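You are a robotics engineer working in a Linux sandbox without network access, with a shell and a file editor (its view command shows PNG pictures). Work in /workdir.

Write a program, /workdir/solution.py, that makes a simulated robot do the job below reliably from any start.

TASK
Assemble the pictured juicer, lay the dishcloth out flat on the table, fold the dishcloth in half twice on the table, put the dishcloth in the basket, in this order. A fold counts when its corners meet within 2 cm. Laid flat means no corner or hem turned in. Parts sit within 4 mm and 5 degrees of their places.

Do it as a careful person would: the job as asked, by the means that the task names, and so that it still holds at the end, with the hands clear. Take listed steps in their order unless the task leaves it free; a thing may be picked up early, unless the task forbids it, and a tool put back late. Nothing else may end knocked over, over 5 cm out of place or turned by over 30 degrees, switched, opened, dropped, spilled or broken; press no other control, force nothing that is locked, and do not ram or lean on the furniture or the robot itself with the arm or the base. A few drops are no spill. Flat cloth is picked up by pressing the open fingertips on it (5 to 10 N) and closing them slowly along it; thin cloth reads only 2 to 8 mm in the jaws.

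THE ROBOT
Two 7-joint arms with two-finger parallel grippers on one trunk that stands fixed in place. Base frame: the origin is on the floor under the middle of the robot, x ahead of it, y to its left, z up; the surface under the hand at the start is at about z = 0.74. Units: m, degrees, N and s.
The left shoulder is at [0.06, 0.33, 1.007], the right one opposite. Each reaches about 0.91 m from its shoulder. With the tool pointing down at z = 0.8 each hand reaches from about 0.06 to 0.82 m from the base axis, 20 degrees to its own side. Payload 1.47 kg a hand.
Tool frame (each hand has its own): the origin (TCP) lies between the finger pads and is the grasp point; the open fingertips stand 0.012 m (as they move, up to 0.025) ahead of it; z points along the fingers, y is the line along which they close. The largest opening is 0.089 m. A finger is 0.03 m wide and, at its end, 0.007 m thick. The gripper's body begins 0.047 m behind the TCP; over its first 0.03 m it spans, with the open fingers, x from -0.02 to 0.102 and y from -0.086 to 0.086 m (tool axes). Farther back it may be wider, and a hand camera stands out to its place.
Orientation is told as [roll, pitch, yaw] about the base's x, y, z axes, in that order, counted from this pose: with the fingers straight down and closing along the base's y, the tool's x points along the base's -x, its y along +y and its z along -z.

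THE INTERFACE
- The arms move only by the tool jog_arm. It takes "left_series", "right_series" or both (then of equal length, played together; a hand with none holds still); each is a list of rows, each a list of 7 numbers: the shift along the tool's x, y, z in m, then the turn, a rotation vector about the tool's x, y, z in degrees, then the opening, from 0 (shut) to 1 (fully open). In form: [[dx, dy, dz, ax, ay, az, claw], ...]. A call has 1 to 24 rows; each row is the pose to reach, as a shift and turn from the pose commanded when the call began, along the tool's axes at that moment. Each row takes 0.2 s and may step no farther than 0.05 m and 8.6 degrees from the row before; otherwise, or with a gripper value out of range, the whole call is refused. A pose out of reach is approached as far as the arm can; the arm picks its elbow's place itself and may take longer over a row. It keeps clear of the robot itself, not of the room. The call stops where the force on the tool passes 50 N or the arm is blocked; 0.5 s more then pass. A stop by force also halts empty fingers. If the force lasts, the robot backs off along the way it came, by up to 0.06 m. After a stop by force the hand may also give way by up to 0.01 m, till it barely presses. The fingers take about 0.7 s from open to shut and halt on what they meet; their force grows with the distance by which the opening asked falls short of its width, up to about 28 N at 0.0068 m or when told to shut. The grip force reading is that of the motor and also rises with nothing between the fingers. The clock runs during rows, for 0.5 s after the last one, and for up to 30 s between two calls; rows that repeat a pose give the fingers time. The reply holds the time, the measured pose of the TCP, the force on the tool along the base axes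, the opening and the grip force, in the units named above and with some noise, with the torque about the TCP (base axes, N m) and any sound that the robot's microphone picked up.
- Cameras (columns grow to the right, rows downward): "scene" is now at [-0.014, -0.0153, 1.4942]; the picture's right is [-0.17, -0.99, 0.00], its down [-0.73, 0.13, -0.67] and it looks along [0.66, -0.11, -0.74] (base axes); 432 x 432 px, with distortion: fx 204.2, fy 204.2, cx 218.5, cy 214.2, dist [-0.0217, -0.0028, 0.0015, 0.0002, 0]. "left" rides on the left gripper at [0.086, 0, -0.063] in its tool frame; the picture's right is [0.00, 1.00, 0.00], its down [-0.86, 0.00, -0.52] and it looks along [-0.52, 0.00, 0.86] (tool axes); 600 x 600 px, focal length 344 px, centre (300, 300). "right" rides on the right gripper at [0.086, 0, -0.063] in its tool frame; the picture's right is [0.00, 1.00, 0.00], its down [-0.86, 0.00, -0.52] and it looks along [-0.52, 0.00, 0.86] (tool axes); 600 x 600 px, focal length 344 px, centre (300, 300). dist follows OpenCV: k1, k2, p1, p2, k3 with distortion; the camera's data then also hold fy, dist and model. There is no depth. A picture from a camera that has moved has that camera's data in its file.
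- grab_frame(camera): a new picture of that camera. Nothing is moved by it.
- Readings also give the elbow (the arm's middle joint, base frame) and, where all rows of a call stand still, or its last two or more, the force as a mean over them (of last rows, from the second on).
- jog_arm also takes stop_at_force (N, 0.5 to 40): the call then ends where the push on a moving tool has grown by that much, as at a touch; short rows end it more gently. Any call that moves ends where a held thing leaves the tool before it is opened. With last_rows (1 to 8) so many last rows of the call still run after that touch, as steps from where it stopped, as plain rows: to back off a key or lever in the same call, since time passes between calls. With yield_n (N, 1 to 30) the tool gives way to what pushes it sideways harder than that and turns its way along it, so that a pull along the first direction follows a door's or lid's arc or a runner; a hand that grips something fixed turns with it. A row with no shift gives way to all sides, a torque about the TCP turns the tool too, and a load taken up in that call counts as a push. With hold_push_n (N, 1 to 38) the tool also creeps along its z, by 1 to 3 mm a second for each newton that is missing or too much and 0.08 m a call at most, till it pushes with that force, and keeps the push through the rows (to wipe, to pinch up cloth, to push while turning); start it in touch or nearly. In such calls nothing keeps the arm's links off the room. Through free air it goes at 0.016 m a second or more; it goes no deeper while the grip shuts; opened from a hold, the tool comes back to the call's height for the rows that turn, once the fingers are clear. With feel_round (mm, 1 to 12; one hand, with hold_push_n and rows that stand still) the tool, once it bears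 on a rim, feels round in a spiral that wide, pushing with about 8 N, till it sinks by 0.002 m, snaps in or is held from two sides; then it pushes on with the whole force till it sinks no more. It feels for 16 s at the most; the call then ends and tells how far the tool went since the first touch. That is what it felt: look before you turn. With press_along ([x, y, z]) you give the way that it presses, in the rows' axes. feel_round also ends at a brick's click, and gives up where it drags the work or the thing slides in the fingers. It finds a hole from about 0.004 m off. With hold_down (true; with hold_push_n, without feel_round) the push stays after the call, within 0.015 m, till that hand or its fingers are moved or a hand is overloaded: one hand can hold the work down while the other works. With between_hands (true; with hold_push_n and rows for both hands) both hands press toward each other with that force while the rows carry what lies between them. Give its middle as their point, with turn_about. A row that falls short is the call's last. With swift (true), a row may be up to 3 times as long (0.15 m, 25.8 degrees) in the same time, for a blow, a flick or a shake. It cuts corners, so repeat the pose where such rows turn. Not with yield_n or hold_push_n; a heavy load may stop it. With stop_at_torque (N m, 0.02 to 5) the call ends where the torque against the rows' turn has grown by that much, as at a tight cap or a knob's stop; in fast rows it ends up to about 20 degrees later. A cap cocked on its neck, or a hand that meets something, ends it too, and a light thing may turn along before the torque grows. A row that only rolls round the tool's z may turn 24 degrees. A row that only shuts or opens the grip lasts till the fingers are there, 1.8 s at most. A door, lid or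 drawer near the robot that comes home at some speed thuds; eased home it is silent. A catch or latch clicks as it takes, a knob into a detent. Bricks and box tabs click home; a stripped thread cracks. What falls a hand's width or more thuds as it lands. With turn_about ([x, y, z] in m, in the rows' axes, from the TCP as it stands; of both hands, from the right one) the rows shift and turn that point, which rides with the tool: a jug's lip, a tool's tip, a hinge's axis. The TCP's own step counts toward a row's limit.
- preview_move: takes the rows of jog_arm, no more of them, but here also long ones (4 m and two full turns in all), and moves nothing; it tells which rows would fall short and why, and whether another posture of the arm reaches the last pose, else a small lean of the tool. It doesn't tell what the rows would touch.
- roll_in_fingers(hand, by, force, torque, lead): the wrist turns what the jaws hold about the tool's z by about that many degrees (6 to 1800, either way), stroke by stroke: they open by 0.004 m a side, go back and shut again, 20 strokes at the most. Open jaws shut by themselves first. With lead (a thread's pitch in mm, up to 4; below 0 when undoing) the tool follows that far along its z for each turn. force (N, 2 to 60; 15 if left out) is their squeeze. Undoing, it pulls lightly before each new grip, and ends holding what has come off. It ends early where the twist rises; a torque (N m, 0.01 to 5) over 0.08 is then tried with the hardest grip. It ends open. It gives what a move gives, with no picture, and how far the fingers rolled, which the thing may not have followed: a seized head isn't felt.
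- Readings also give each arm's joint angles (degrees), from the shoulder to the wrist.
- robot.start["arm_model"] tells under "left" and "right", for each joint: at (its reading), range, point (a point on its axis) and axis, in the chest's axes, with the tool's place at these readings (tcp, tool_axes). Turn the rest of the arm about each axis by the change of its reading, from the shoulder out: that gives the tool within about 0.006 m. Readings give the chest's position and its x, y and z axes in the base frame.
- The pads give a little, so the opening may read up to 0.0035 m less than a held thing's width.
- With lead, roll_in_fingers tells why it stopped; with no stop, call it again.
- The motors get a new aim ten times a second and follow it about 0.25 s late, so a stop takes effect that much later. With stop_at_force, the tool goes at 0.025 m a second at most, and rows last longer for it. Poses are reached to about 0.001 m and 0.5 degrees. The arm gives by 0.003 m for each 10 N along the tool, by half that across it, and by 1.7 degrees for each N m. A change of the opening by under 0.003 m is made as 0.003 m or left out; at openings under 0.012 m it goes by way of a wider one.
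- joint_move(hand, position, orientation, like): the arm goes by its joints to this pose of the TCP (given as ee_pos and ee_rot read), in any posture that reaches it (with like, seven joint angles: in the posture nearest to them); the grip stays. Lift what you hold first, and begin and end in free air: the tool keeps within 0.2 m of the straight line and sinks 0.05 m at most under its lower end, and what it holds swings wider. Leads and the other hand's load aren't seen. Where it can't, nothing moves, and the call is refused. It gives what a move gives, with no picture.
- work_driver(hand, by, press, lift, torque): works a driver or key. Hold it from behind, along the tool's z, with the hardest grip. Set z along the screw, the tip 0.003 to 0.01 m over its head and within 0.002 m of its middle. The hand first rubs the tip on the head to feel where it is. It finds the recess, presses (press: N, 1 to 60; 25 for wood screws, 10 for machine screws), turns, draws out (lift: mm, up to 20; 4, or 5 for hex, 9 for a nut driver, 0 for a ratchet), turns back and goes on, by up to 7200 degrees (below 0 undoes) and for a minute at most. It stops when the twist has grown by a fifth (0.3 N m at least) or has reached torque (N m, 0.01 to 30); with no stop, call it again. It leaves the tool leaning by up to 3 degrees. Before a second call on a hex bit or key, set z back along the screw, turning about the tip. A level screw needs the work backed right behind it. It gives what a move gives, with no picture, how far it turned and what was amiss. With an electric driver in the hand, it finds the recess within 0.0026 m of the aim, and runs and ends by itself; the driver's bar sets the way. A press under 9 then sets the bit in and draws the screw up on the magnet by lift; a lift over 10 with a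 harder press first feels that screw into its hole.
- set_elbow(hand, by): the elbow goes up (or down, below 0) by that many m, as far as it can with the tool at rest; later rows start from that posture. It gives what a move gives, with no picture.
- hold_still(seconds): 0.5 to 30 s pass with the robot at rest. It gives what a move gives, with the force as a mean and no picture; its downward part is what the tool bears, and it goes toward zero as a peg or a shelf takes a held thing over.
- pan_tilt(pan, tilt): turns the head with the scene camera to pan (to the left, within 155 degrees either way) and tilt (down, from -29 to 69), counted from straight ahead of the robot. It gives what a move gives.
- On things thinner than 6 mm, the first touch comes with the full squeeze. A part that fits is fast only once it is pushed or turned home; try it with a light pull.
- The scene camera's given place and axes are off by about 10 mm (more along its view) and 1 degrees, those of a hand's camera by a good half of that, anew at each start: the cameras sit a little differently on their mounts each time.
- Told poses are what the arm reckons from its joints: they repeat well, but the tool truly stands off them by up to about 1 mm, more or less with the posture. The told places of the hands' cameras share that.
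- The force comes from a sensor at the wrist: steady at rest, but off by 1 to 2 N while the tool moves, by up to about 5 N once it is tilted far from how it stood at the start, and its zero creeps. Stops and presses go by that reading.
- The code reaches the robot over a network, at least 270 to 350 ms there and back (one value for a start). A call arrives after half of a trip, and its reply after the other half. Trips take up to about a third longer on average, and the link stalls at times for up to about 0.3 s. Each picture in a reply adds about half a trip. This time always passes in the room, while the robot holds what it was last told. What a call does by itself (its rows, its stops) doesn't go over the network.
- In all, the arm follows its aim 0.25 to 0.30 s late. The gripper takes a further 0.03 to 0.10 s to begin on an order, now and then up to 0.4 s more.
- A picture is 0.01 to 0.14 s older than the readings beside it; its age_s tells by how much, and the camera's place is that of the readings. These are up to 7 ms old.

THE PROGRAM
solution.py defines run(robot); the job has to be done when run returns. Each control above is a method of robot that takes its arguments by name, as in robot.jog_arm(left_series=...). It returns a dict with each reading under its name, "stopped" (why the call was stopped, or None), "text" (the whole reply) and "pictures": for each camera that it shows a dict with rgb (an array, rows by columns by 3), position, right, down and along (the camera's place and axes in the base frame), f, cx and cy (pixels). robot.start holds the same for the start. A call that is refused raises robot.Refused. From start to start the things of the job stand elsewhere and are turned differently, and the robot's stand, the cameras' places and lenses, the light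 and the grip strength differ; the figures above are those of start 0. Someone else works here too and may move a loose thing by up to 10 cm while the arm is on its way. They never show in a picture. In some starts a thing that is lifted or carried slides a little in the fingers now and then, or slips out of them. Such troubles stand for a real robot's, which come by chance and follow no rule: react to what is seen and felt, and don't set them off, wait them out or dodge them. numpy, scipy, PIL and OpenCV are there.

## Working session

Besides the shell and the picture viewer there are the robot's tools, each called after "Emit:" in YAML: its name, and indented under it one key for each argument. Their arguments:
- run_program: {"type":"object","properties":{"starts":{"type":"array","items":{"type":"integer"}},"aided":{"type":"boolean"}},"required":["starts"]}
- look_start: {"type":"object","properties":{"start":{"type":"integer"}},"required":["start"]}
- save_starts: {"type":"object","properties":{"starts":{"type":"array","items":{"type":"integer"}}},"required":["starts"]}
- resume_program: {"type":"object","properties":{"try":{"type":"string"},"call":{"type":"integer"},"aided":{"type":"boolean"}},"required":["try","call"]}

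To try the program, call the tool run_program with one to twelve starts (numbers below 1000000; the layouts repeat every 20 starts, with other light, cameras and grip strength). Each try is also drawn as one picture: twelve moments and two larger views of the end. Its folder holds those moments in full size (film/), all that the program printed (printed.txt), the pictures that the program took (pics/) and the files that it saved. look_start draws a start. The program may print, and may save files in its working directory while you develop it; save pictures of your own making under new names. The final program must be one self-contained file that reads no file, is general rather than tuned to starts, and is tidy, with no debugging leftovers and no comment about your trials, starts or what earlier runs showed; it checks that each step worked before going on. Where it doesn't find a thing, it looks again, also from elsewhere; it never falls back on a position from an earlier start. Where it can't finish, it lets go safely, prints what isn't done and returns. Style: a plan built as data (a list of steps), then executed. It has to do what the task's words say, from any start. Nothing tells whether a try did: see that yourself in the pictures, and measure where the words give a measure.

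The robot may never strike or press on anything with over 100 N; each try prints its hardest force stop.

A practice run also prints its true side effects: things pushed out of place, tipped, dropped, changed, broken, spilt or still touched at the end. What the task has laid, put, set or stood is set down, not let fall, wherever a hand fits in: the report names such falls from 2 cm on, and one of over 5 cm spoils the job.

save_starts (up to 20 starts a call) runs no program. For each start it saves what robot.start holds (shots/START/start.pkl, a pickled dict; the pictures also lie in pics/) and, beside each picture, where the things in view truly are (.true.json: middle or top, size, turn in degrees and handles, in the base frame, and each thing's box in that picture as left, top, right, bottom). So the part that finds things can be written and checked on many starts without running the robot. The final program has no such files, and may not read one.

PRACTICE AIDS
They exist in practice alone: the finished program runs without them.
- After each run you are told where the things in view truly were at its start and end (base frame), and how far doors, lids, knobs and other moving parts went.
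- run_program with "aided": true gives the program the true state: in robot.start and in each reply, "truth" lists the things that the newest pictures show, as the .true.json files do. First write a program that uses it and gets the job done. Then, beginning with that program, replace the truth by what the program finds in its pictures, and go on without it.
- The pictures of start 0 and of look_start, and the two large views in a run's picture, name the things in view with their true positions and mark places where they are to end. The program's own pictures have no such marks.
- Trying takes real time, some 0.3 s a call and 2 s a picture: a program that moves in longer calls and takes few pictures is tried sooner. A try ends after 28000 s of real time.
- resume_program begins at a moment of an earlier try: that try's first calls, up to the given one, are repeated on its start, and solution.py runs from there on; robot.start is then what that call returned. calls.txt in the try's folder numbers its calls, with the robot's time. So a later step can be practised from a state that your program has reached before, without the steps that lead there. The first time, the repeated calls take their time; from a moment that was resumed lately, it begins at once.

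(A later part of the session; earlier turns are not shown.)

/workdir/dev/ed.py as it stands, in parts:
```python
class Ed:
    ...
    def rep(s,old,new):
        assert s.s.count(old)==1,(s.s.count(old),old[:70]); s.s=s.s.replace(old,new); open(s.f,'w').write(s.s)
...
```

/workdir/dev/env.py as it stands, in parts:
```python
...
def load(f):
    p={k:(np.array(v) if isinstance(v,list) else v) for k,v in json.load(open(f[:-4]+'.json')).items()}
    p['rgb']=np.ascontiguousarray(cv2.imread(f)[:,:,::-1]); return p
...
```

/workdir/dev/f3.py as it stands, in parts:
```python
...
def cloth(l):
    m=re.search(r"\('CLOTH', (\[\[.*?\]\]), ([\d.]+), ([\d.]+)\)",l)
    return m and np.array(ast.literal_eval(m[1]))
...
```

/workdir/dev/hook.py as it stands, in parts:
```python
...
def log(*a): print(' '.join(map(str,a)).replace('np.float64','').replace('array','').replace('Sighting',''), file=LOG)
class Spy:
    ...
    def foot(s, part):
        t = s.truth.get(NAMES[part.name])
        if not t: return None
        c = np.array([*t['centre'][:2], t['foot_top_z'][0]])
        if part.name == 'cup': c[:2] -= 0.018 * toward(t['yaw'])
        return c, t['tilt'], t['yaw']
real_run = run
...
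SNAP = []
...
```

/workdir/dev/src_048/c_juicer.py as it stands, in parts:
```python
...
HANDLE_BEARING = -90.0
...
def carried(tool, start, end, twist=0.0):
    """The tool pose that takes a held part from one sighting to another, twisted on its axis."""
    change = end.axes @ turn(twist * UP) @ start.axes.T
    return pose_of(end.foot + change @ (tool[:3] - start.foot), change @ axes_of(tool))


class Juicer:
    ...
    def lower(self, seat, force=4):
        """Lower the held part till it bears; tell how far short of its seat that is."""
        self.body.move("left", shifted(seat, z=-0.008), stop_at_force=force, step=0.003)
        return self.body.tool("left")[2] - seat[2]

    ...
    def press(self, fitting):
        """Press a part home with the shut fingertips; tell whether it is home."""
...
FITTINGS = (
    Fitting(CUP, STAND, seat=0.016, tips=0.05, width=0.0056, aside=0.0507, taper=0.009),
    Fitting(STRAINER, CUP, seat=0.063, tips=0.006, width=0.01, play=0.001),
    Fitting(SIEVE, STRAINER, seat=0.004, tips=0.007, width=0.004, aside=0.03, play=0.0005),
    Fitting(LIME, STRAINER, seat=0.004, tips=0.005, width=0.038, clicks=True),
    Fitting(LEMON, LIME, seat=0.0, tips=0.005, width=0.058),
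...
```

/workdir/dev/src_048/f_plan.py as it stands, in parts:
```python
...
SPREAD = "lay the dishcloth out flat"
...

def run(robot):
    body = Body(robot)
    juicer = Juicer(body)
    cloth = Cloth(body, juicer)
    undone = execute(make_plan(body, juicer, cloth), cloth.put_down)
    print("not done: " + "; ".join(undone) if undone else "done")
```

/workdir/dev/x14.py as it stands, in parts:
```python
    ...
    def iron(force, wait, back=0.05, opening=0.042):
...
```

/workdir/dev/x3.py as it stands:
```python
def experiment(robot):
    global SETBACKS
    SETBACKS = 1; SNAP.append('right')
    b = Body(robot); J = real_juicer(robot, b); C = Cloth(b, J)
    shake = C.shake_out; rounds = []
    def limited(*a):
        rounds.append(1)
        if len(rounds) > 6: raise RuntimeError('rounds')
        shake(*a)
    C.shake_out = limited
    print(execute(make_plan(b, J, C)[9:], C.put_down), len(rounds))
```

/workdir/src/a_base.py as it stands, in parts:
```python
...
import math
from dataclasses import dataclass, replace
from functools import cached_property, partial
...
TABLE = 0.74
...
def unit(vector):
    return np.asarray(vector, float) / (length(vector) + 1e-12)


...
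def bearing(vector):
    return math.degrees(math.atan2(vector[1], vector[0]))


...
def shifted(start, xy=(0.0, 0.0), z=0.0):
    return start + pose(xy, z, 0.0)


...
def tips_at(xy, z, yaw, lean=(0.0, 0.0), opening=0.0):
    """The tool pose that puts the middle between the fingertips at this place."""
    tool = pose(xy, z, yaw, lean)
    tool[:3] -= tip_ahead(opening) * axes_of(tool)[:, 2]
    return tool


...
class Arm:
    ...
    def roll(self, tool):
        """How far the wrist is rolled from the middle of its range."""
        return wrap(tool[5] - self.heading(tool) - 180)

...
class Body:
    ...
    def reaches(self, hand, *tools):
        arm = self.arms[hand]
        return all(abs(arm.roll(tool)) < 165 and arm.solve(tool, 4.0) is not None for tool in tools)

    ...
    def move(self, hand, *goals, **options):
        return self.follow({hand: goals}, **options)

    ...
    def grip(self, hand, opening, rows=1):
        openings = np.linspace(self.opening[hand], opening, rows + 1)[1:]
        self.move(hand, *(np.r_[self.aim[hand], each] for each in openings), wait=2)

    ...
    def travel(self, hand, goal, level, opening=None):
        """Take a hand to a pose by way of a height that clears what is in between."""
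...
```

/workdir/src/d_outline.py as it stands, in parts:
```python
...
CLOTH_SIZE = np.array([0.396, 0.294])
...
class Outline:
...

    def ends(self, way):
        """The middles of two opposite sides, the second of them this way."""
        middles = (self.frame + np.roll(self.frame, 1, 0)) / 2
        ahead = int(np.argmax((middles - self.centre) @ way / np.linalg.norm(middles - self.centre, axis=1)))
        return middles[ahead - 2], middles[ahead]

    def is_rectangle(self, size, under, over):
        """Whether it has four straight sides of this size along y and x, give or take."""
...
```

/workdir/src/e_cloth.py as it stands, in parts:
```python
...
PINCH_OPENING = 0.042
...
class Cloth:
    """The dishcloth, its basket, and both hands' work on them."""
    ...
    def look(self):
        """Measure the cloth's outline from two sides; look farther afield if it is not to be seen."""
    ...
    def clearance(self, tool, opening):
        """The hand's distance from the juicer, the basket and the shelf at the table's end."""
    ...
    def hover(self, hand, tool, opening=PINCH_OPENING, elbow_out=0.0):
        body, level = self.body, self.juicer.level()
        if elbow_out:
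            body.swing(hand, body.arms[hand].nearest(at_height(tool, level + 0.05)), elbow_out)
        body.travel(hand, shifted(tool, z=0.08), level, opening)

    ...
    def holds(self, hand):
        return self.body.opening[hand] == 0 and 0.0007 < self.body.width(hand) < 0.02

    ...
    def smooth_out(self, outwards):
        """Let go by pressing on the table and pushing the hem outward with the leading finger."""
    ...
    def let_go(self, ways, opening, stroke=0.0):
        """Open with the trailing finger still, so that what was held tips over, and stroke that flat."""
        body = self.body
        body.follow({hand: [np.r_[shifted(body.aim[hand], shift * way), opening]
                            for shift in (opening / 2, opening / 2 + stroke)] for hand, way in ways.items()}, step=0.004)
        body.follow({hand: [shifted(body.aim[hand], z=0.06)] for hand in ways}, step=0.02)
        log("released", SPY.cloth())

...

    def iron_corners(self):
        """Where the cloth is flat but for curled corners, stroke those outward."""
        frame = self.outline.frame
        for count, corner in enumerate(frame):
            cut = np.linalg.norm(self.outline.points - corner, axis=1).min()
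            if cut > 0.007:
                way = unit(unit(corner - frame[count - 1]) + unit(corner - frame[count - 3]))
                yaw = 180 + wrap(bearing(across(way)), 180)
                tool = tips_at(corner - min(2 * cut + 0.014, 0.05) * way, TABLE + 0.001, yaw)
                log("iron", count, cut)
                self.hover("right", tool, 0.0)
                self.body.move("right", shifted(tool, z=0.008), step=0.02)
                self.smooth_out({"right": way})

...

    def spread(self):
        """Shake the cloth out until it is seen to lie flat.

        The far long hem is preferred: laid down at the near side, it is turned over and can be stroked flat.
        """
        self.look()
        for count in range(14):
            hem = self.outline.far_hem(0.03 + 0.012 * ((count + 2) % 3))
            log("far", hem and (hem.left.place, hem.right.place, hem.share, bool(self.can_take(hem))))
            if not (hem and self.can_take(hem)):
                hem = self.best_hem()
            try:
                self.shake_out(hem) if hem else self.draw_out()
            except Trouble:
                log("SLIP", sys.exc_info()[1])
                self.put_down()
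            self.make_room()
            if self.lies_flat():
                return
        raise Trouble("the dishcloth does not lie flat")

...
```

```bash
cd /workdir; cat src/c_juicer.py; cat dev/sum.py; cat dev/ed.py
```

```text
# ---------------------------------------------------------------- assembling the juicer

@dataclass(frozen=True)
class Fitting:
    """How a part is taken and where it sits.

    The fingertips reach down to `tips` over its foot and `aside` from its axis, around a
    spot `width` thick.  Seated, its foot is `seat` over the foot of `base`, the part that
    centres it, and has `play` to either side.  It wedges in over the last `taper` of the way.
    """
    part: Part
    base: Part
    seat: float
    tips: float
    width: float
    aside: float = 0.0
    play: float = 0.0
    taper: float = 0.0
    clicks: bool = False


CUP_TAPER = 4.5
HANDLE_BEARING = -90.0
PITCHES = (0, 7, -7, 14, -14)
PART_SURVEY = (((0.45, 0.3), 0.46, 40, 31), ((0.48, 0.25), 0.42, 90, 10), ((0.45, 0.35), 0.42, 180, 0),
               ((0.5, 0.1), 0.46, 180, -20), ((0.45, 0.15), 0.42, 260, 10))
CLOTH_SURVEY = (((0.36, -0.5), 0.42, 180, 0), ((0.45, -0.3), 0.42, 180, 0), ((0.6, -0.15), 0.47, 180, -25),
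                ((0.5, -0.1), 0.42, 100, 10), ((0.5, -0.15), 0.42, 260, 10), ((0.55, -0.1), 0.48, 320, 31))


def survey(body, hand, stations):
    return body.survey(hand, [viewpoint((*xy, TABLE), *rest) for xy, *rest in stations])


def hand_points(tool, opening):
    """Points on the outside of the fingers and under the gripper's body."""
    body = itertools.product(np.linspace(-0.02, 0.102, 7), np.linspace(-0.05, 0.05, 5), [-0.047])
    return np.vstack([*finger_points(opening), *body]) @ axes_of(tool).T + tool[:3]


def carried(tool, start, end, twist=0.0):
    """The tool pose that takes a held part from one sighting to another, twisted on its axis."""
    change = end.axes @ turn(twist * UP) @ start.axes.T
    return pose_of(end.foot + change @ (tool[:3] - start.foot), change @ axes_of(tool))


class Juicer:
    """The parts, where they were last seen, and the left hand's work on them."""

    def __init__(self, body):
        self.body = body
        self.seen, self.homes, self.stack, self.views = {}, {}, [STAND], []
        self.handle = HANDLE_BEARING

    # Looking

    def search(self):
        """Find the stand and the loose parts from high above."""
        self.body.park("right")
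        self.views, taken = survey(self.body, "left", PART_SURVEY), []
        for part in PARTS:
            if part is STAND or part not in self.stack:
                seen = scan_rings(part, self.views, np.array([0.5, 0.22, TRAY]), (0.3, 0.44), 0.002, taken)
                log("search", part.name, seen, SPY.foot(part))
                if seen.score > 0.5 or part not in self.seen:
                    taken.append((seen.foot, part.radius))
                    self.note(part, replace(seen, foot=np.r_[seen.foot[:2], support(part, self.views, seen)]))

    def note(self, part, seen):
        """Remember where a part is; the parts that are assembled move together."""
        shift = np.r_[(seen.foot - self.seen.get(part, seen).foot)[:2], 0]
        if part in self.stack and length(shift) > 0.004:
            for other in self.stack:
                self.seen[other] = replace(self.seen[other], foot=self.seen[other].foot + shift)
        self.seen[part] = seen
        if self.is_loose(part):
            self.homes[part] = seen

    def is_loose(self, part):
        return self.seen[part].foot[2] < TRAY + 0.002

    def from_above(self, part, rolls=(0, 45, -45, 90, -90)):
        """A picture from as straight above a part as the arm can get."""
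        body, target = self.body, self.seen[part].foot + part.height * UP
        inward = body.arms["left"].heading(target) + 180
        for slant, roll in itertools.product((0, 15, 30), rolls):
            tool = viewpoint(target, 0.19, inward + roll, slant)
            if body.reaches("left", tool, at_height(tool, max(tool[2], self.level()))):
                self.travel(tool, FULL_OPENING)
                return body.look("left")
        raise Trouble(f"the {part.name} is out of reach")

    def true_up(self):
        """Shift the left camera's mount so that the stand is seen in one place from all sides."""
        terms, feet = [], []
        for roll in (100, -100, 0):
            view = self.from_above(STAND, (roll, roll / 2, 0))
            seen = fit_rings(STAND, [view], scan_rings(STAND, [view], self.seen[STAND].foot, 0.008))
            terms.append(np.c_[np.eye(2), -view.axes[:2, :2]])
            feet.append(seen.foot[:2] - self.seen[STAND].foot[:2])
        terms, feet = np.vstack([*terms, np.diag([0, 0, 0.2, 0.2])]), np.r_[np.ravel(feet), np.zeros(4)]
        answer = np.linalg.lstsq(terms, feet)[0]
        log("true_up", answer, terms @ answer - feet)
        if abs(terms @ answer - feet).max() < 0.001:
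            self.body.cameras["left"][0][:2] += answer[2:]

    def locate(self, part):
        """Measure a part from above; look farther afield if it has gone."""
        for _ in range(4):
            view, foot = self.from_above(part), self.seen[part].foot
            near = scan_rings(part, [view], foot, 0.008)
            log("locate", part.name, near, SPY.foot(part))
            if near.score > 0.58:
                self.note(part, fit_rings(part, [view], near))
                return view
            taken = [(seen.foot, other.radius) for other, seen in self.seen.items()
                     if other is not part and not (part in self.stack and other in self.stack)]
            far = scan_rings(part, [view], foot, 0.14, 0.002, taken)
            log("  far", far)
            if far.score < 0.55:
                self.search()
            elif part in self.stack:
                self.note(part, far)
            else:
                self.note(part, replace(far, foot=np.r_[far.foot[:2], support(part, [view], far)]))
        raise Trouble(f"the {part.name} is not to be seen standing anywhere")

    # Moving

    def top(self, parts):
        return max(self.seen[part].foot[2] + part.height for part in parts)

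    def level(self):
        """The height at which the empty hand clears all parts."""
        return self.top(self.seen) + 0.06

    def travel(self, goal, opening=None, hanging=0.0):
        """Take the left hand to a pose, over all the parts on the way."""
        self.body.travel("left", goal, self.level() + hanging, opening)

    def clearance(self, part, tool, opening):
        points, least = hand_points(tool, opening), 0.015
        for other, seen in self.seen.items():
            if other is not part:
                radius = 0.092 if other is CUP else other.radius
                beside = np.linalg.norm(points[:, :2] - seen.foot[:2], axis=1) - radius
                least = min(least, np.maximum(beside, points[:, 2] - seen.foot[2] - other.height).min())
        return least

    def grasps(self, fitting, views):
        """Ways to take an upright part, as (side, yaw, lean, yaw at its seat)."""
        part, level = fitting.part, np.zeros(2)
        if part is CUP:
            handle = handle_bearing(views, self.seen[part])
            return [(handle + 180, handle + flip, toward(handle) * CUP_TAPER, HANDLE_BEARING + flip)
                    for flip in (-90, 90)]
        if part is SIEVE:
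            tab = tab_bearing(views, self.seen[part])
            return [(side, side, level, self.handle + 180) for side in (tab, tab + 180)]
        return [(0, yaw, level, self.handle + 180) for yaw in range(0, 360, 15)]

    def choose_grasp(self, fitting, views, opening):
        """The reachable grasp with the most room, and the hand's yaw at the part's seat."""
        part, arm, choices = fitting.part, self.body.arms["left"], []
        for (side, yaw, lean, seat_yaw), pitch in itertools.product(self.grasps(fitting, views), PITCHES):
            tips = fitting.tips + FINGER_WIDTH / 2 * abs(toward(pitch)[1])
            tool = tips_at(fitting.aside * toward(side), tips, yaw, lean + pitch * toward(yaw), fitting.width)
            tool = carried(tool, Sighting(np.zeros(3)), self.seen[part])
            rolls = abs(arm.roll(tool)) + abs(arm.roll(pose(self.seen[STAND].foot, 0, seat_yaw)))
            camera_to_leaflet = max(0.3, -toward(yaw)[0]) * (part is SIEVE)
            merit = (self.clearance(part, tool, opening) - 0.02 * camera_to_leaflet - 1e-5 * rolls
                     - 0.001 * abs(pitch))
            choices.append((merit, tool, seat_yaw))
        for _, tool, seat_yaw in sorted(choices, key=lambda choice: -choice[0]):
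            if self.body.reaches("left", tool, at_height(tool, self.level() + fitting.tips)):
                return tool, seat_yaw
        raise Trouble(f"the {part.name} is out of reach")

    def holds(self, fitting):
        return -0.0033 < self.body.width("left") - fitting.width < 0.0022

    def let_go(self, fitting, seen):
        body = self.body
        body.grip("left", fitting.width + 0.008, rows=2)
        self.seen[fitting.part] = seen
        body.move("left", at_height(body.aim["left"], seen.foot[2] + fitting.part.height + 0.045))

    def take(self, fitting):
        """Grasp a part and lift it; tell how it is held, or None if that has not worked."""
        body, part = self.body, fitting.part
        above = self.locate(part)
        seen, opening = self.seen[part], fitting.width + (0.022 if fitting.width < 0.02 else 0.014)
        tool, _ = self.choose_grasp(fitting, [above, *self.views], opening)
        self.travel(at_height(tool, seen.foot[2] + part.height + 0.085), FULL_OPENING)
        slanted = body.look("left")
        again = fit_rings(part, [slanted], seen)
        log("take", seen, again, SPY.foot(part))
        if again.score < 0.4 or length(again.foot - seen.foot) > 0.004:
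            return None
        tool, seat_yaw = self.choose_grasp(fitting, [above, slanted], opening)
        body.settle("left", np.r_[at_height(tool, max(tool[2], seen.foot[2] + part.height + 0.034)), opening])
        if body.move("left", tool, stop_at_force=6):
            return None
        body.grip("left", 0, rows=4)
        if not self.holds(fitting):
            body.grip("left", opening)
            return None
        grasp = body.tool("left")
        if not fitting.aside:
            closing = axes_of(grasp)[:, 1]
            seen = replace(seen, foot=seen.foot - closing * (closing @ (seen.foot - grasp[:3])))
        log("held", seen, SPY.foot(part))
        body.move("left", shifted(body.aim["left"], z=0.02), step=0.01)
        return grasp, seen, seat_yaw

    def seat_of(self, fitting):
        """Where a part belongs: on its base, and as near the stand's axis as its play allows."""
        foot = self.seen[fitting.base].foot + fitting.seat * UP
        off = (self.seen[STAND].foot - foot)[:2]
        return Sighting(foot + np.r_[unit(off) * min(length(off), fitting.play), 0])

    def lower(self, seat, force=4):
        """Lower the held part till it bears; tell how far short of its seat that is."""
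        self.body.move("left", shifted(seat, z=-0.008), stop_at_force=force, step=0.003)
        return self.body.tool("left")[2] - seat[2]

    def insert(self, fitting, seat):
        """Lower the held part into its seat, feeling for it if it lands on a rim."""
        body, slack = self.body, 0.004 if fitting.clicks else 0.0025
        short = self.lower(seat)
        log("touch", round(short * 1000, 1), SPY.foot(fitting.part), SPY.foot(fitting.base))
        if slack < short < fitting.taper and self.holds(fitting):
            short = self.lower(seat, force=9)
            log("pushed", round(short * 1000, 1), SPY.foot(fitting.part), SPY.foot(fitting.base))
        if slack < short < 0.03 and self.holds(fitting):
            body.move("left", body.aim["left"], wait=3, hold_push_n=9, feel_round=5)
            body.move("left", shifted(body.aim["left"], z=0.003))
            short = self.lower(at_height(body.aim["left"], seat[2]))
            log("felt", round(short * 1000, 1), SPY.foot(fitting.part), SPY.foot(fitting.base))
        return -0.004 < short < slack and self.holds(fitting)

    def put(self, fitting, grasp, held, seat_yaw):
        """Set the held part in its seat, or back where it stood if it does not go in."""
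        body, goal = self.body, self.seat_of(fitting)
        seat = carried(grasp, held, goal, seat_yaw - grasp[5])
        over = shifted(seat, z=self.top(self.stack) - goal.foot[2] + 0.022)
        self.travel(over, hanging=fitting.tips)
        body.settle("left", over)
        if self.holds(fitting) and self.insert(fitting, seat):
            self.let_go(fitting, goal)
            return True
        if self.holds(fitting):
            home = self.homes[fitting.part]
            back = carried(grasp, held, home)
            self.travel(shifted(back, z=0.035), hanging=fitting.tips + 0.015)
            self.lower(back)
            self.let_go(fitting, home)
        return False

    def press(self, fitting):
        """Press a part home with the shut fingertips; tell whether it is home."""
        body, seen = self.body, self.seen[fitting.part]
        tool = tips_at(seen.foot, seen.foot[2] + fitting.part.height, body.aim["left"][5])
        for force in (28, 36):
            self.travel(shifted(tool, z=0.03), 0.0)
            body.settle("left", shifted(tool, z=0.01))
            body.move("left", shifted(tool, z=-0.016), stop_at_force=force, step=0.002)
            clicked, short = body.heard_click(), body.tool("left")[2] - tool[2]
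            log("press", round(short * 1000, 1), clicked, SPY.foot(fitting.part))
            body.move("left", shifted(tool, z=0.02))
            if clicked:
                return True
        return abs(short) < 0.002

    def sits(self, fitting):
        """Whether the part is seen level in its place."""
        part, goal = fitting.part, self.seen[fitting.base].foot + fitting.seat * UP
        view = self.from_above(part)
        seen = self.seen[part] = fit_rings(part, [view], scan_rings(part, [view], goal, 0.012))
        log("sits", seen, SPY.foot(part), "\n   fit5", fit_rings(part, [view], seen, 5))
        if part is CUP:
            self.handle = handle_bearing([view], seen)
        if part in (SIEVE, LIME, LEMON):
            strainer = fit_rings(STRAINER, [view], self.seen[STRAINER])
            log("   strainer", strainer, SPY.foot(STRAINER))
            self.note(STRAINER, strainer)
            goal[:2] = strainer.foot[:2]
        return seen.score > 0.5 and length(seen.foot - goal) < 0.004

    def fit(self, fitting):
        """Put one part on the juicer."""
        log("=====", fitting.part.name)
        for attempt in range(6):
            if (attempt or fitting.base is STAND) and self.is_loose(fitting.part):
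                self.locate(self.stack[-1])
            taken = self.take(fitting)
            if (taken and self.put(fitting, *taken) and (not fitting.clicks or self.press(fitting))
                    and self.sits(fitting)):
                self.stack.append(fitting.part)
                return
            log("RETRY", SPY.foot(fitting.part))
        raise Trouble(f"the {fitting.part.name} does not sit in its place")


FITTINGS = (
    Fitting(CUP, STAND, seat=0.016, tips=0.05, width=0.0056, aside=0.0507, taper=0.009),
    Fitting(STRAINER, CUP, seat=0.063, tips=0.006, width=0.01, play=0.001),
    Fitting(SIEVE, STRAINER, seat=0.004, tips=0.007, width=0.004, aside=0.03, play=0.0005),
    Fitting(LIME, STRAINER, seat=0.004, tips=0.005, width=0.038, clicks=True),
    Fitting(LEMON, LIME, seat=0.0, tips=0.005, width=0.058),
    Fitting(DOME, STRAINER, seat=0.016, tips=0.0555, width=0.012, play=0.001),
    Fitting(GRIP, DOME, seat=0.0545, tips=0.006, width=0.029, clicks=True),
)
"""sum.py RUN [v]: per start, the true state of the cloth at the end of each step"""
import sys,re,glob,ast,itertools,numpy as np
def cloth(l):
    m=re.search(r"\('CLOTH', (\[\[.*?\]\]), ([\d.]+), ([\d.]+)\)",l)
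    return m and (np.array(ast.literal_eval(m[1])),float(m[2]),float(m[3]))
def mm(v): return '/'.join(str(int(round(1000*x))) for x in v)
for d in sorted(glob.glob(f'/workdir/runs/{int(sys.argv[1]):03d}_start*'),key=lambda s:int(s.split('start')[1])):
    out=[]; n=0; step=''; last=None
    def close():
        if last is None: return
        c,o,top=last; D=sorted(np.linalg.norm(a-b) for a,b in itertools.combinations(c,2))
        if 'flat' in step: out.append(f"FLAT@{n} open {o} up {mm(c[:,2]-.741)} sides {mm(np.linalg.norm(c-np.roll(c,1,0),axis=1))}")
        elif 'once' in step: out.append(f"F1@{n} {mm(D[:2])}")
        elif 'again' in step: out.append(f"F2@{n} {mm(D[-1:])}")
        elif 'put the' in step: out.append(f"IN@{n} {mm(D[-1:])}")
    for l in open(d+'/log.txt'):
        m=re.match(r'  #(\d+)',l)
        if m: n=int(m[1])
        if l.startswith('STEP'): close(); step=l; last=None
        if l.startswith('look') and cloth(l):
            last=cloth(l)
            if 'flat' in step: out.append(f'{last[1]}@{n}')
        if l.startswith('stretched'): s=float(l.split()[1])
        if l.startswith('over') and 'flat' in step: out.append(f'[{s:.3f}]')
        if l.startswith('draw'): out.append('draw')
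        if l.startswith('scooped'): out.append(f"w{float(l.split()[1])*1000:.1f}")
        if l.startswith(('SLIP','TROUBLE')): out.append(f'!!@{n} '+l.strip()[:60])
        if l.startswith(('RuntimeError','ValueError','TypeError','IndexError','AttributeError','NameError','KeyError')): out.append('!!'+l.strip()[:80])
        if m and 'STOP' in l and 'STOP force' not in l and '): force' not in l and 'fit the' not in step: out.append(f'!@{n} '+l.split('STOP ')[1][:40].strip())
        if m and ('OOR' in l or 'would meet' in l): out.append(f'oor@{n}')
        if l.startswith('wall'): out.append(l.strip())
    print(d.split('start')[1],' '.join(out))
class Ed:
    def __init__(s,f): s.f='/workdir/'+f; s.s=open(s.f).read()
    def between(s,a,b):
        assert s.s.count(a)==1,(s.s.count(a),a); i=s.s.index(a); return s.s[i:s.s.index(b,i)] if b else s.s[i:]
    def rep(s,old,new):
        assert s.s.count(old)==1,(s.s.count(old),old[:70]); s.s=s.s.replace(old,new); open(s.f,'w').write(s.s)
    def cut(s,a,b,new): s.rep(s.between(a,b),new)
```

```bash
cd /workdir; grep -h '^wall' runs/014_*/log.txt runs/048_*/log.txt; ls dev
```

```text
wall 314 sim 319.2
wall 294 sim 349.9
wall 294 sim 324.9
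wall 264 sim 330.1
wall 298 sim 344.2
wall 351 sim 372.4
wall 423 sim 449.5
wall 292 sim 323.7
wall 324 sim 329.0
wall 323 sim 398.2
wall 1310 sim 550.1
wall 1178 sim 480.0
wall 1440 sim 551.4
wall 1965 sim 823.8
wall 1391 sim 562.8
wall 1251 sim 483.8
wall 1928 sim 827.3
wall 1212 sim 491.2
wall 1111 sim 482.9
wall 1432 sim 561.1
wall 1313 sim 553.0
wall 1249 sim 509.9
build.sh
bway.py
cache
cal.py
calt.py
caps.py
col.py
crop.py
cs.py
data.py
e_cloth_017.py
ed.py
ends.py
env.py
f1.py
f2.py
f3.py
flip.py
grips.py
hook.py
jsum.py
k1.py
layouts.py
lg.py
lib0.py
looks.py
mkset.py
mont.py
pics.py
pr.sh
prof.py
prof2.py
prof3.py
res.sh
sec.sh
sheet.py
slides.py
snaps.sh
src_028
src_035
src_048
strip.py
sum.py
t1.py
t2.py
t_cal.py
t_cal2.py
t_cal3.py
t_find.py
t_hang.py
t_heap.py
t_ik.py
t_lay.py
t_open.py
t_reach.py
t_room.py
t_side.py
t_stow.py
t_sup.py
top.py
two.py
x1.py
x10.py
x10h.py
x11.py
x12.py
x13.py
x14.py
x15.py
x2.py
x3.py
x4.py
x5.py
x6.py
x7.py
x8.py
x9.py
```

```bash
cd /workdir; cat > /tmp/e1.py <<'EOF'
exec(open('/workdir/dev/ed.py').read())
e=Ed('src/e_cloth.py')
e.cut('    def iron_corners(self):','    def spread(self):','''    def iron(self, spot, way):
        """Hold the cloth down at a spot with one finger, and stroke it some way with the other."""
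        tools = [tips_at(spot, TABLE + 0.001, bearing(way) + side) for side in (90, 270)]
        for tool in sorted(tools, key=lambda tool: abs(self.body.arms["right"].roll(tool))):
            stroked = shifted(tool, PINCH_OPENING / 2 * way)
            if (min(self.clearance(tool, 0.0), self.clearance(stroked, PINCH_OPENING)) > 0.004
                    and self.body.reaches("right", tool, stroked)):
                self.hover("right", tool, 0.0)
                self.body.move("right", shifted(tool, z=0.008), step=0.02)
                return self.smooth_out({"right": way})

    def lies_flat(self):
        """Look at the cloth; where it is flat but for curled corners, stroke those outward first."""
        curls = self.look().curls(CLOTH_SIZE)
        for corner, way, cut in curls:
            log("iron", corner, cut)
            self.iron(corner - min(2 * cut + 0.014, 0.05) * way, way)
        outline = self.look() if curls else self.outline
        return (outline.is_rectangle(CLOTH_SIZE, 0.014, 0.01) and min(corner.quality for corner in outline.quad) > 0.4
                and outline.points[:, 0].min() > self.edge - 0.012)

''')
d=Ed('src/d_outline.py')
d.rep('''    def ends(self, way):''','''    def curls(self, size):
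        """If it fills a frame of this size but for its corners: those, their ways outward and what they lack."""
        if self.area < 0.95 * size.prod():
            return []
        sides = np.roll(self.frame, -1, 0) - self.frame
        cuts = [np.linalg.norm(self.points - corner, axis=1).min() for corner in self.frame]
        log("frame", np.linalg.norm(sides, axis=1), np.array(cuts))
        if abs(np.linalg.norm(sides, axis=1).reshape(2, 2) - size).max() > 0.009 or max(cuts) > 0.03:
            return []
        return [(corner, unit(unit(sides[count - 1]) - unit(sides[count])), cut)
                for count, (corner, cut) in enumerate(zip(self.frame, cuts)) if cut > 0.007]

    def ends(self, way):''')
j=Ed('src/c_juicer.py')
j.rep('''        self.handle = HANDLE_BEARING

''','''        self.handle, self.load = HANDLE_BEARING, None

''')
j.rep('''        body.grip("left", fitting.width + 0.008, rows=2)
        self.seen[fitting.part] = seen
''','''        body.grip("left", fitting.width + 0.008, rows=2)
        self.seen[fitting.part], self.load = seen, None
''')
j.rep('''        log("held", seen, SPY.foot(part))
''','''        log("held", seen, SPY.foot(part))
        self.load = fitting, carried(grasp, seen, self.homes[part])
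''')
j.cut('''        if self.holds(fitting):
            home = self.homes[fitting.part]''','''    def press(self, fitting):''','''        self.put_back()
        return False

    def put_back(self):
        """Set a part that is still in the hand back where it stood."""
        if self.load and self.holds(self.load[0]):
            fitting, tool = self.load
            with suppress(Trouble):
                self.travel(shifted(tool, z=0.035), hanging=fitting.tips + 0.015)
            self.lower(tool)
            self.let_go(fitting, self.homes[fitting.part])
        self.load = None

''')
a=Ed('src/a_base.py')
a.rep('from dataclasses import','from contextlib import suppress\nfrom dataclasses import')
f=Ed('src/f_plan.py')
f.cut('@dataclass(frozen=True)\nclass Step','def run(robot):','''@dataclass(frozen=True)
class Step:
    """An action that raises Trouble unless it has worked; in that case, how to let go and where to go back to."""
    goal: str
    action: Callable
    let_go: Callable
    back_to: str = ""


def make_plan(body, juicer, cloth):
    return [
        Step("find the juicer's parts", juicer.search, juicer.put_back),
        Step("true up the left camera", juicer.true_up, juicer.put_back),
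        *(Step(f"fit the {fitting.part.name}", partial(juicer.fit, fitting), juicer.put_back) for fitting in FITTINGS),
        Step("find the dishcloth and the basket", cloth.search, juicer.put_back),
        Step(SPREAD, cloth.spread, cloth.put_down),
        Step("fold the dishcloth once", cloth.fold_lengthwise, cloth.put_down, back_to=SPREAD),
        Step("fold the dishcloth again", cloth.fold_across, cloth.put_down, back_to=SPREAD),
        Step("put the dishcloth in the basket", cloth.stow, cloth.put_down, back_to=SPREAD),
        Step("take the hands clear", partial(body.park, "right"), cloth.put_down),
    ]


def execute(plan, troubles):
    """Work through the steps; tell which are not done."""
    goals, count, setbacks = [step.goal for step in plan], 0, 0
    while count < len(plan) and setbacks <= SETBACKS:
        step = plan[count]
        try:
            log("STEP", step.goal)
            step.action()
            count += 1
        except troubles as trouble:
            print(f"could not {step.goal}: {trouble}")
            log("TROUBLE", trouble)
            with suppress(*troubles):
                step.let_go()
            count, setbacks = goals.index(step.back_to or step.goal), setbacks + 1
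    return goals[count:]


''')
f.rep('''    cloth = Cloth(body, juicer)
    undone = execute(make_plan(body, juicer, cloth), cloth.put_down)
''','''    undone = execute(make_plan(body, juicer, Cloth(body, juicer)), (Trouble, robot.Refused))
''')
EOF
python3 /tmp/e1.py
cat > dev/x16.py <<'EOF'
def experiment(robot):
    global SETBACKS
    SETBACKS = 2; SNAP.append('right')
    shake = Cloth.shake_out; rounds = []
    def limited(*a):
        rounds.append(1)
        if len(rounds) > 7: raise RuntimeError('rounds')
        shake(*a)
    Cloth.shake_out = limited
    real_run(robot)
EOF
sed -i 's/C.put_down)/(Trouble, robot.Refused))/' dev/x3.py; cat dev/x12.py; dev/build.sh dev/x16.py; sed -n 1,170p src/b_parts.py
```

```text
def experiment(robot):
    global SETBACKS
    SETBACKS = 0; SNAP.append('right')
    b, J, C = restored(robot)
    plan = make_plan(b, J, C)
    print(execute([Step(s.goal, s.action) for s in plan[FIRST:]], lambda: None))
FIRST = 13


# ---------------------------------------------------------------- finding the juicer's parts

TRAY = TABLE + 0.004


@dataclass(frozen=True)
class Part:
    """A round part.  Its rings are given by radius and height over its foot, in mm.

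    edges are (radius, height, weight); a weight below zero marks a ring of radial slots.
    patches are (colour, radius, height, weight); below zero, the colour must be absent.
    """
    name: str
    radius: float
    height: float
    edges: tuple
    patches: tuple


STAND = Part("stand", 0.066, 0.028,
             ((59.5, 27.5, 0.35), (53.25, 27, 0.25), (65, 12, 0.2), (66, 0, 0.2), (51, 16, 0.2)),
             (("green", 56, 28, 0.4), ("green", 62, 14, 0.4), ("green", 76, 14, -0.8)))
CUP = Part("cup", 0.0555, 0.075, ((55.5, 75, 0.4), (52, 74.5, 0.4), (47, 5, 0.3), (50, 0.5, 0.3)),
           (("pale", 20, 5, 0.2),))
STRAINER = Part("strainer", 0.06, 0.026,
                ((60.25, 15.5, 0.3), (50.25, 25.5, 0.2), (53.25, 25, 0.15), (46.75, 4, 0.1),
                 (36, 4, -0.35)),
                (("pale", 20, 4, 0.15), ("pale", 56, 16, 0.15)))
SIEVE = Part("sieve", 0.045, 0.026, ((45.25, 2, 0.45), (31, 2.5, 0.45), (38.25, 3, -0.1)),
             (("orange", 32.5, 2, 0.3), ("orange", 43.5, 2, 0.3), ("orange", 20, 2, -0.3),
              ("orange", 54, 2, -0.3)))
LIME = Part("lime cone", 0.019, 0.034, ((19.25, 8, 0.8), (8, 26.5, 0.1), (2, 33.5, 0.1)),
            (("green", 14, 15, 0.4), ("green", 3, 30, 0.2), ("green", 27, 8, -0.6)))
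LEMON = Part("lemon cone", 0.029, 0.054, ((29, 10, 0.85), (2, 54, 0.15)),
             (("yellow", 23, 20, 0.4), ("yellow", 8, 42, 0.2), ("yellow", 39, 8, -0.6)))
DOME = Part("dome", 0.0595, 0.069,
            ((59, 30.5, 0.35), (39.75, 51, 0.3), (12, 54, 0.4), (5, 68.5, 0.2)),
            (("pale", 25, 51, 0.2),))
GRIP = Part("grip", 0.0145, 0.023, ((15, 15, 0.45), (12.25, 22, 0.55)),
            (("yellow", 10, 23, 0.6), ("yellow", 23, 15, -0.6)))
PARTS = (STAND, LEMON, SIEVE, LIME, GRIP, STRAINER, DOME, CUP)


@dataclass(frozen=True)
class Sighting:
    """The middle of a part's foot, its lean as a rotation vector, and how well it fitted."""
    foot: np.ndarray
    score: float = 0.0
    tilt: tuple = (0.0, 0.0)

    @property
    def axes(self):
        return turn([*self.tilt, 0.0])


def circle(count):
    angles = np.linspace(0, 2 * np.pi, count, endpoint=False)
    return np.column_stack([np.cos(angles), np.sin(angles), np.zeros(count)])


def ring_kernels(radius, step):
    """Filters that average along a ring: plainly, and against its doubled normal angle."""
    reach = math.ceil(radius / step) + 1
    x, y = np.mgrid[-reach:reach + 1, -reach:reach + 1]
    weight = np.maximum(0, 1 - abs(np.hypot(x, y) - radius / step))
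    weight, angle = weight / weight.sum(), np.arctan2(x, y)
    return [(weight * wave).astype(np.float32) for wave in (1, np.cos(2 * angle), np.sin(2 * angle))]


def scan_rings(part, views, foot, reach, step=0.0015, taken=()):
    """The place within reach of a foot, and at its height, where the part fits best.

    It does not stand in the places that are taken, given as (foot, radius).
    """
    margin = part.radius + 0.014
    grid = Map(foot, np.add(reach, margin), step)
    total, count = 0, 0
    for view in views:
        score = 0
        for radius, z, weight in part.edges:
            field = edge_field(grid.of(view, view.light, foot[2] + z / 1000), 0.02)
            _, cosine, sine = ring_kernels(radius / 1000, step)
            score += weight * (cv2.filter2D(field[..., 0], -1, cosine)
                               + cv2.filter2D(field[..., 1], -1, sine))
        for colour, radius, z, weight in part.patches:
            seen = grid.of(view, view.colours[colour], foot[2] + z / 1000)
            score += weight * cv2.filter2D(seen, -1, ring_kernels(radius / 1000, step)[0])
        unhidden = grid.of(view, view.unhidden, foot[2] + part.height / 2)
        shown = cv2.blur(unhidden, (2 * round(part.radius / step) + 1,) * 2) ** 2
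        total, count = total + shown * score, count + shown
    scores = np.where((abs(grid.xy - foot[:2]) <= reach).all(2), total / (count + 0.3), -1)
    for other, radius in taken:
        scores[np.linalg.norm(grid.xy - other[:2], axis=2) < radius] = -1
    return Sighting(np.r_[grid.peak(scores), foot[2]], float(scores.max()))


def fit_rings(part, views, guess, free=2):
    """Lay the part's rings on the edges in the views.

    Two free numbers fit its place, three also its height and five also its lean.
    """
    spokes = circle(90)
    radii, heights, weights = np.array(part.edges, float).T
    rings = (radii[:, None, None] * spokes + heights[:, None, None] * UP) / 1000
    scale = np.array([0.001, 0.001, 0.001, 1.0, 1.0])
    numbers = np.r_[guess.foot, guess.tilt] / scale

    def score(values, fields):
        values = np.r_[values, numbers[free:]] * scale
        points = rings @ turn([*values[3:], 0.0]).T + values[:3]
        total = 0.0
        for view, field in zip(views, fields):
            pixels = view.pixels(points)
            run = np.roll(pixels, 1, 1) - np.roll(pixels, -1, 1)
            angle = 2 * np.arctan2(run[..., 0], -run[..., 1])
            edge = view.sample(field, points)
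            total += weights @ (edge[..., 0] * np.cos(angle) + edge[..., 1] * np.sin(angle)).mean(1)
        return total / len(views)

    for blur, stride in ((2.0, 1.5), (0.6, 0.4)):
        fields = [cv2.GaussianBlur(view.edges, (0, 0), blur) for view in views]
        simplex = numbers[:free] + stride * np.vstack([np.zeros(free), np.eye(free)])
        best = minimize(lambda values: -score(values, fields), numbers[:free], method="Nelder-Mead",
                        options={"initial_simplex": simplex, "xatol": 0.04, "fatol": 1e-3})
        numbers[:free] = best.x
    numbers *= scale
    return Sighting(numbers[:3], -float(best.fun), tuple(numbers[3:].tolist()))


def best_bearing(views, images, seen, points, weights):
    """The turn about a part's axis at which weighted points (mm) meet the highest values."""
    angles = np.arange(-180, 180, 0.5)
    places = np.einsum("tab,pb->tpa", turn(angles[:, None] * UP), np.array(points) / 1000)
    places = places @ seen.axes.T + seen.foot
    score = 0
    for view, image in zip(views, images):
        shown = view.sample(view.unhidden, places).min(1) > 0.9
        if shown.any():
            values = view.sample(image, places) @ weights
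            score += np.where(shown, values - np.median(values[shown]), 0)
    return float(angles[np.argmax(score)])


def handle_bearing(views, cup):
    """Where the cup's white handle points."""
    path = ((62, 64), (68, 64), (74, 63), (80, 60), (84, 52), (85, 44))
    points = [(r, side, z) for side in (-2, 2, -13, 13) for r, z in path]
    images = [view.light[..., 2].copy() for view in views]
    return best_bearing(views, images, cup, points, np.repeat([1, 1, -1, -1], len(path)))


def tab_bearing(views, sieve):
    """Where one of the sieve's two upright tabs stands."""
    points = list(itertools.product((-43, -40, -37, -34, 34, 37, 40, 43), (-1, 1), (9, 14, 19, 24)))
    images = [np.clip(view.tint[0], 0.3, 0.9) for view in views]
    return best_bearing(views, images, sieve, points, np.ones(len(points)))


def support(part, views, seen):
    """The height of what a part stands on: the bare table or the tray."""
    around = np.r_[seen.foot[:2], TABLE] + circle(36) * (part.radius + 0.012)
    wood, pale = (sum(view.sample(view.colours[name], around).sum() for view in views)
                  for name in ("wood", "pale"))
    return TABLE if wood > pale else TRAY
```

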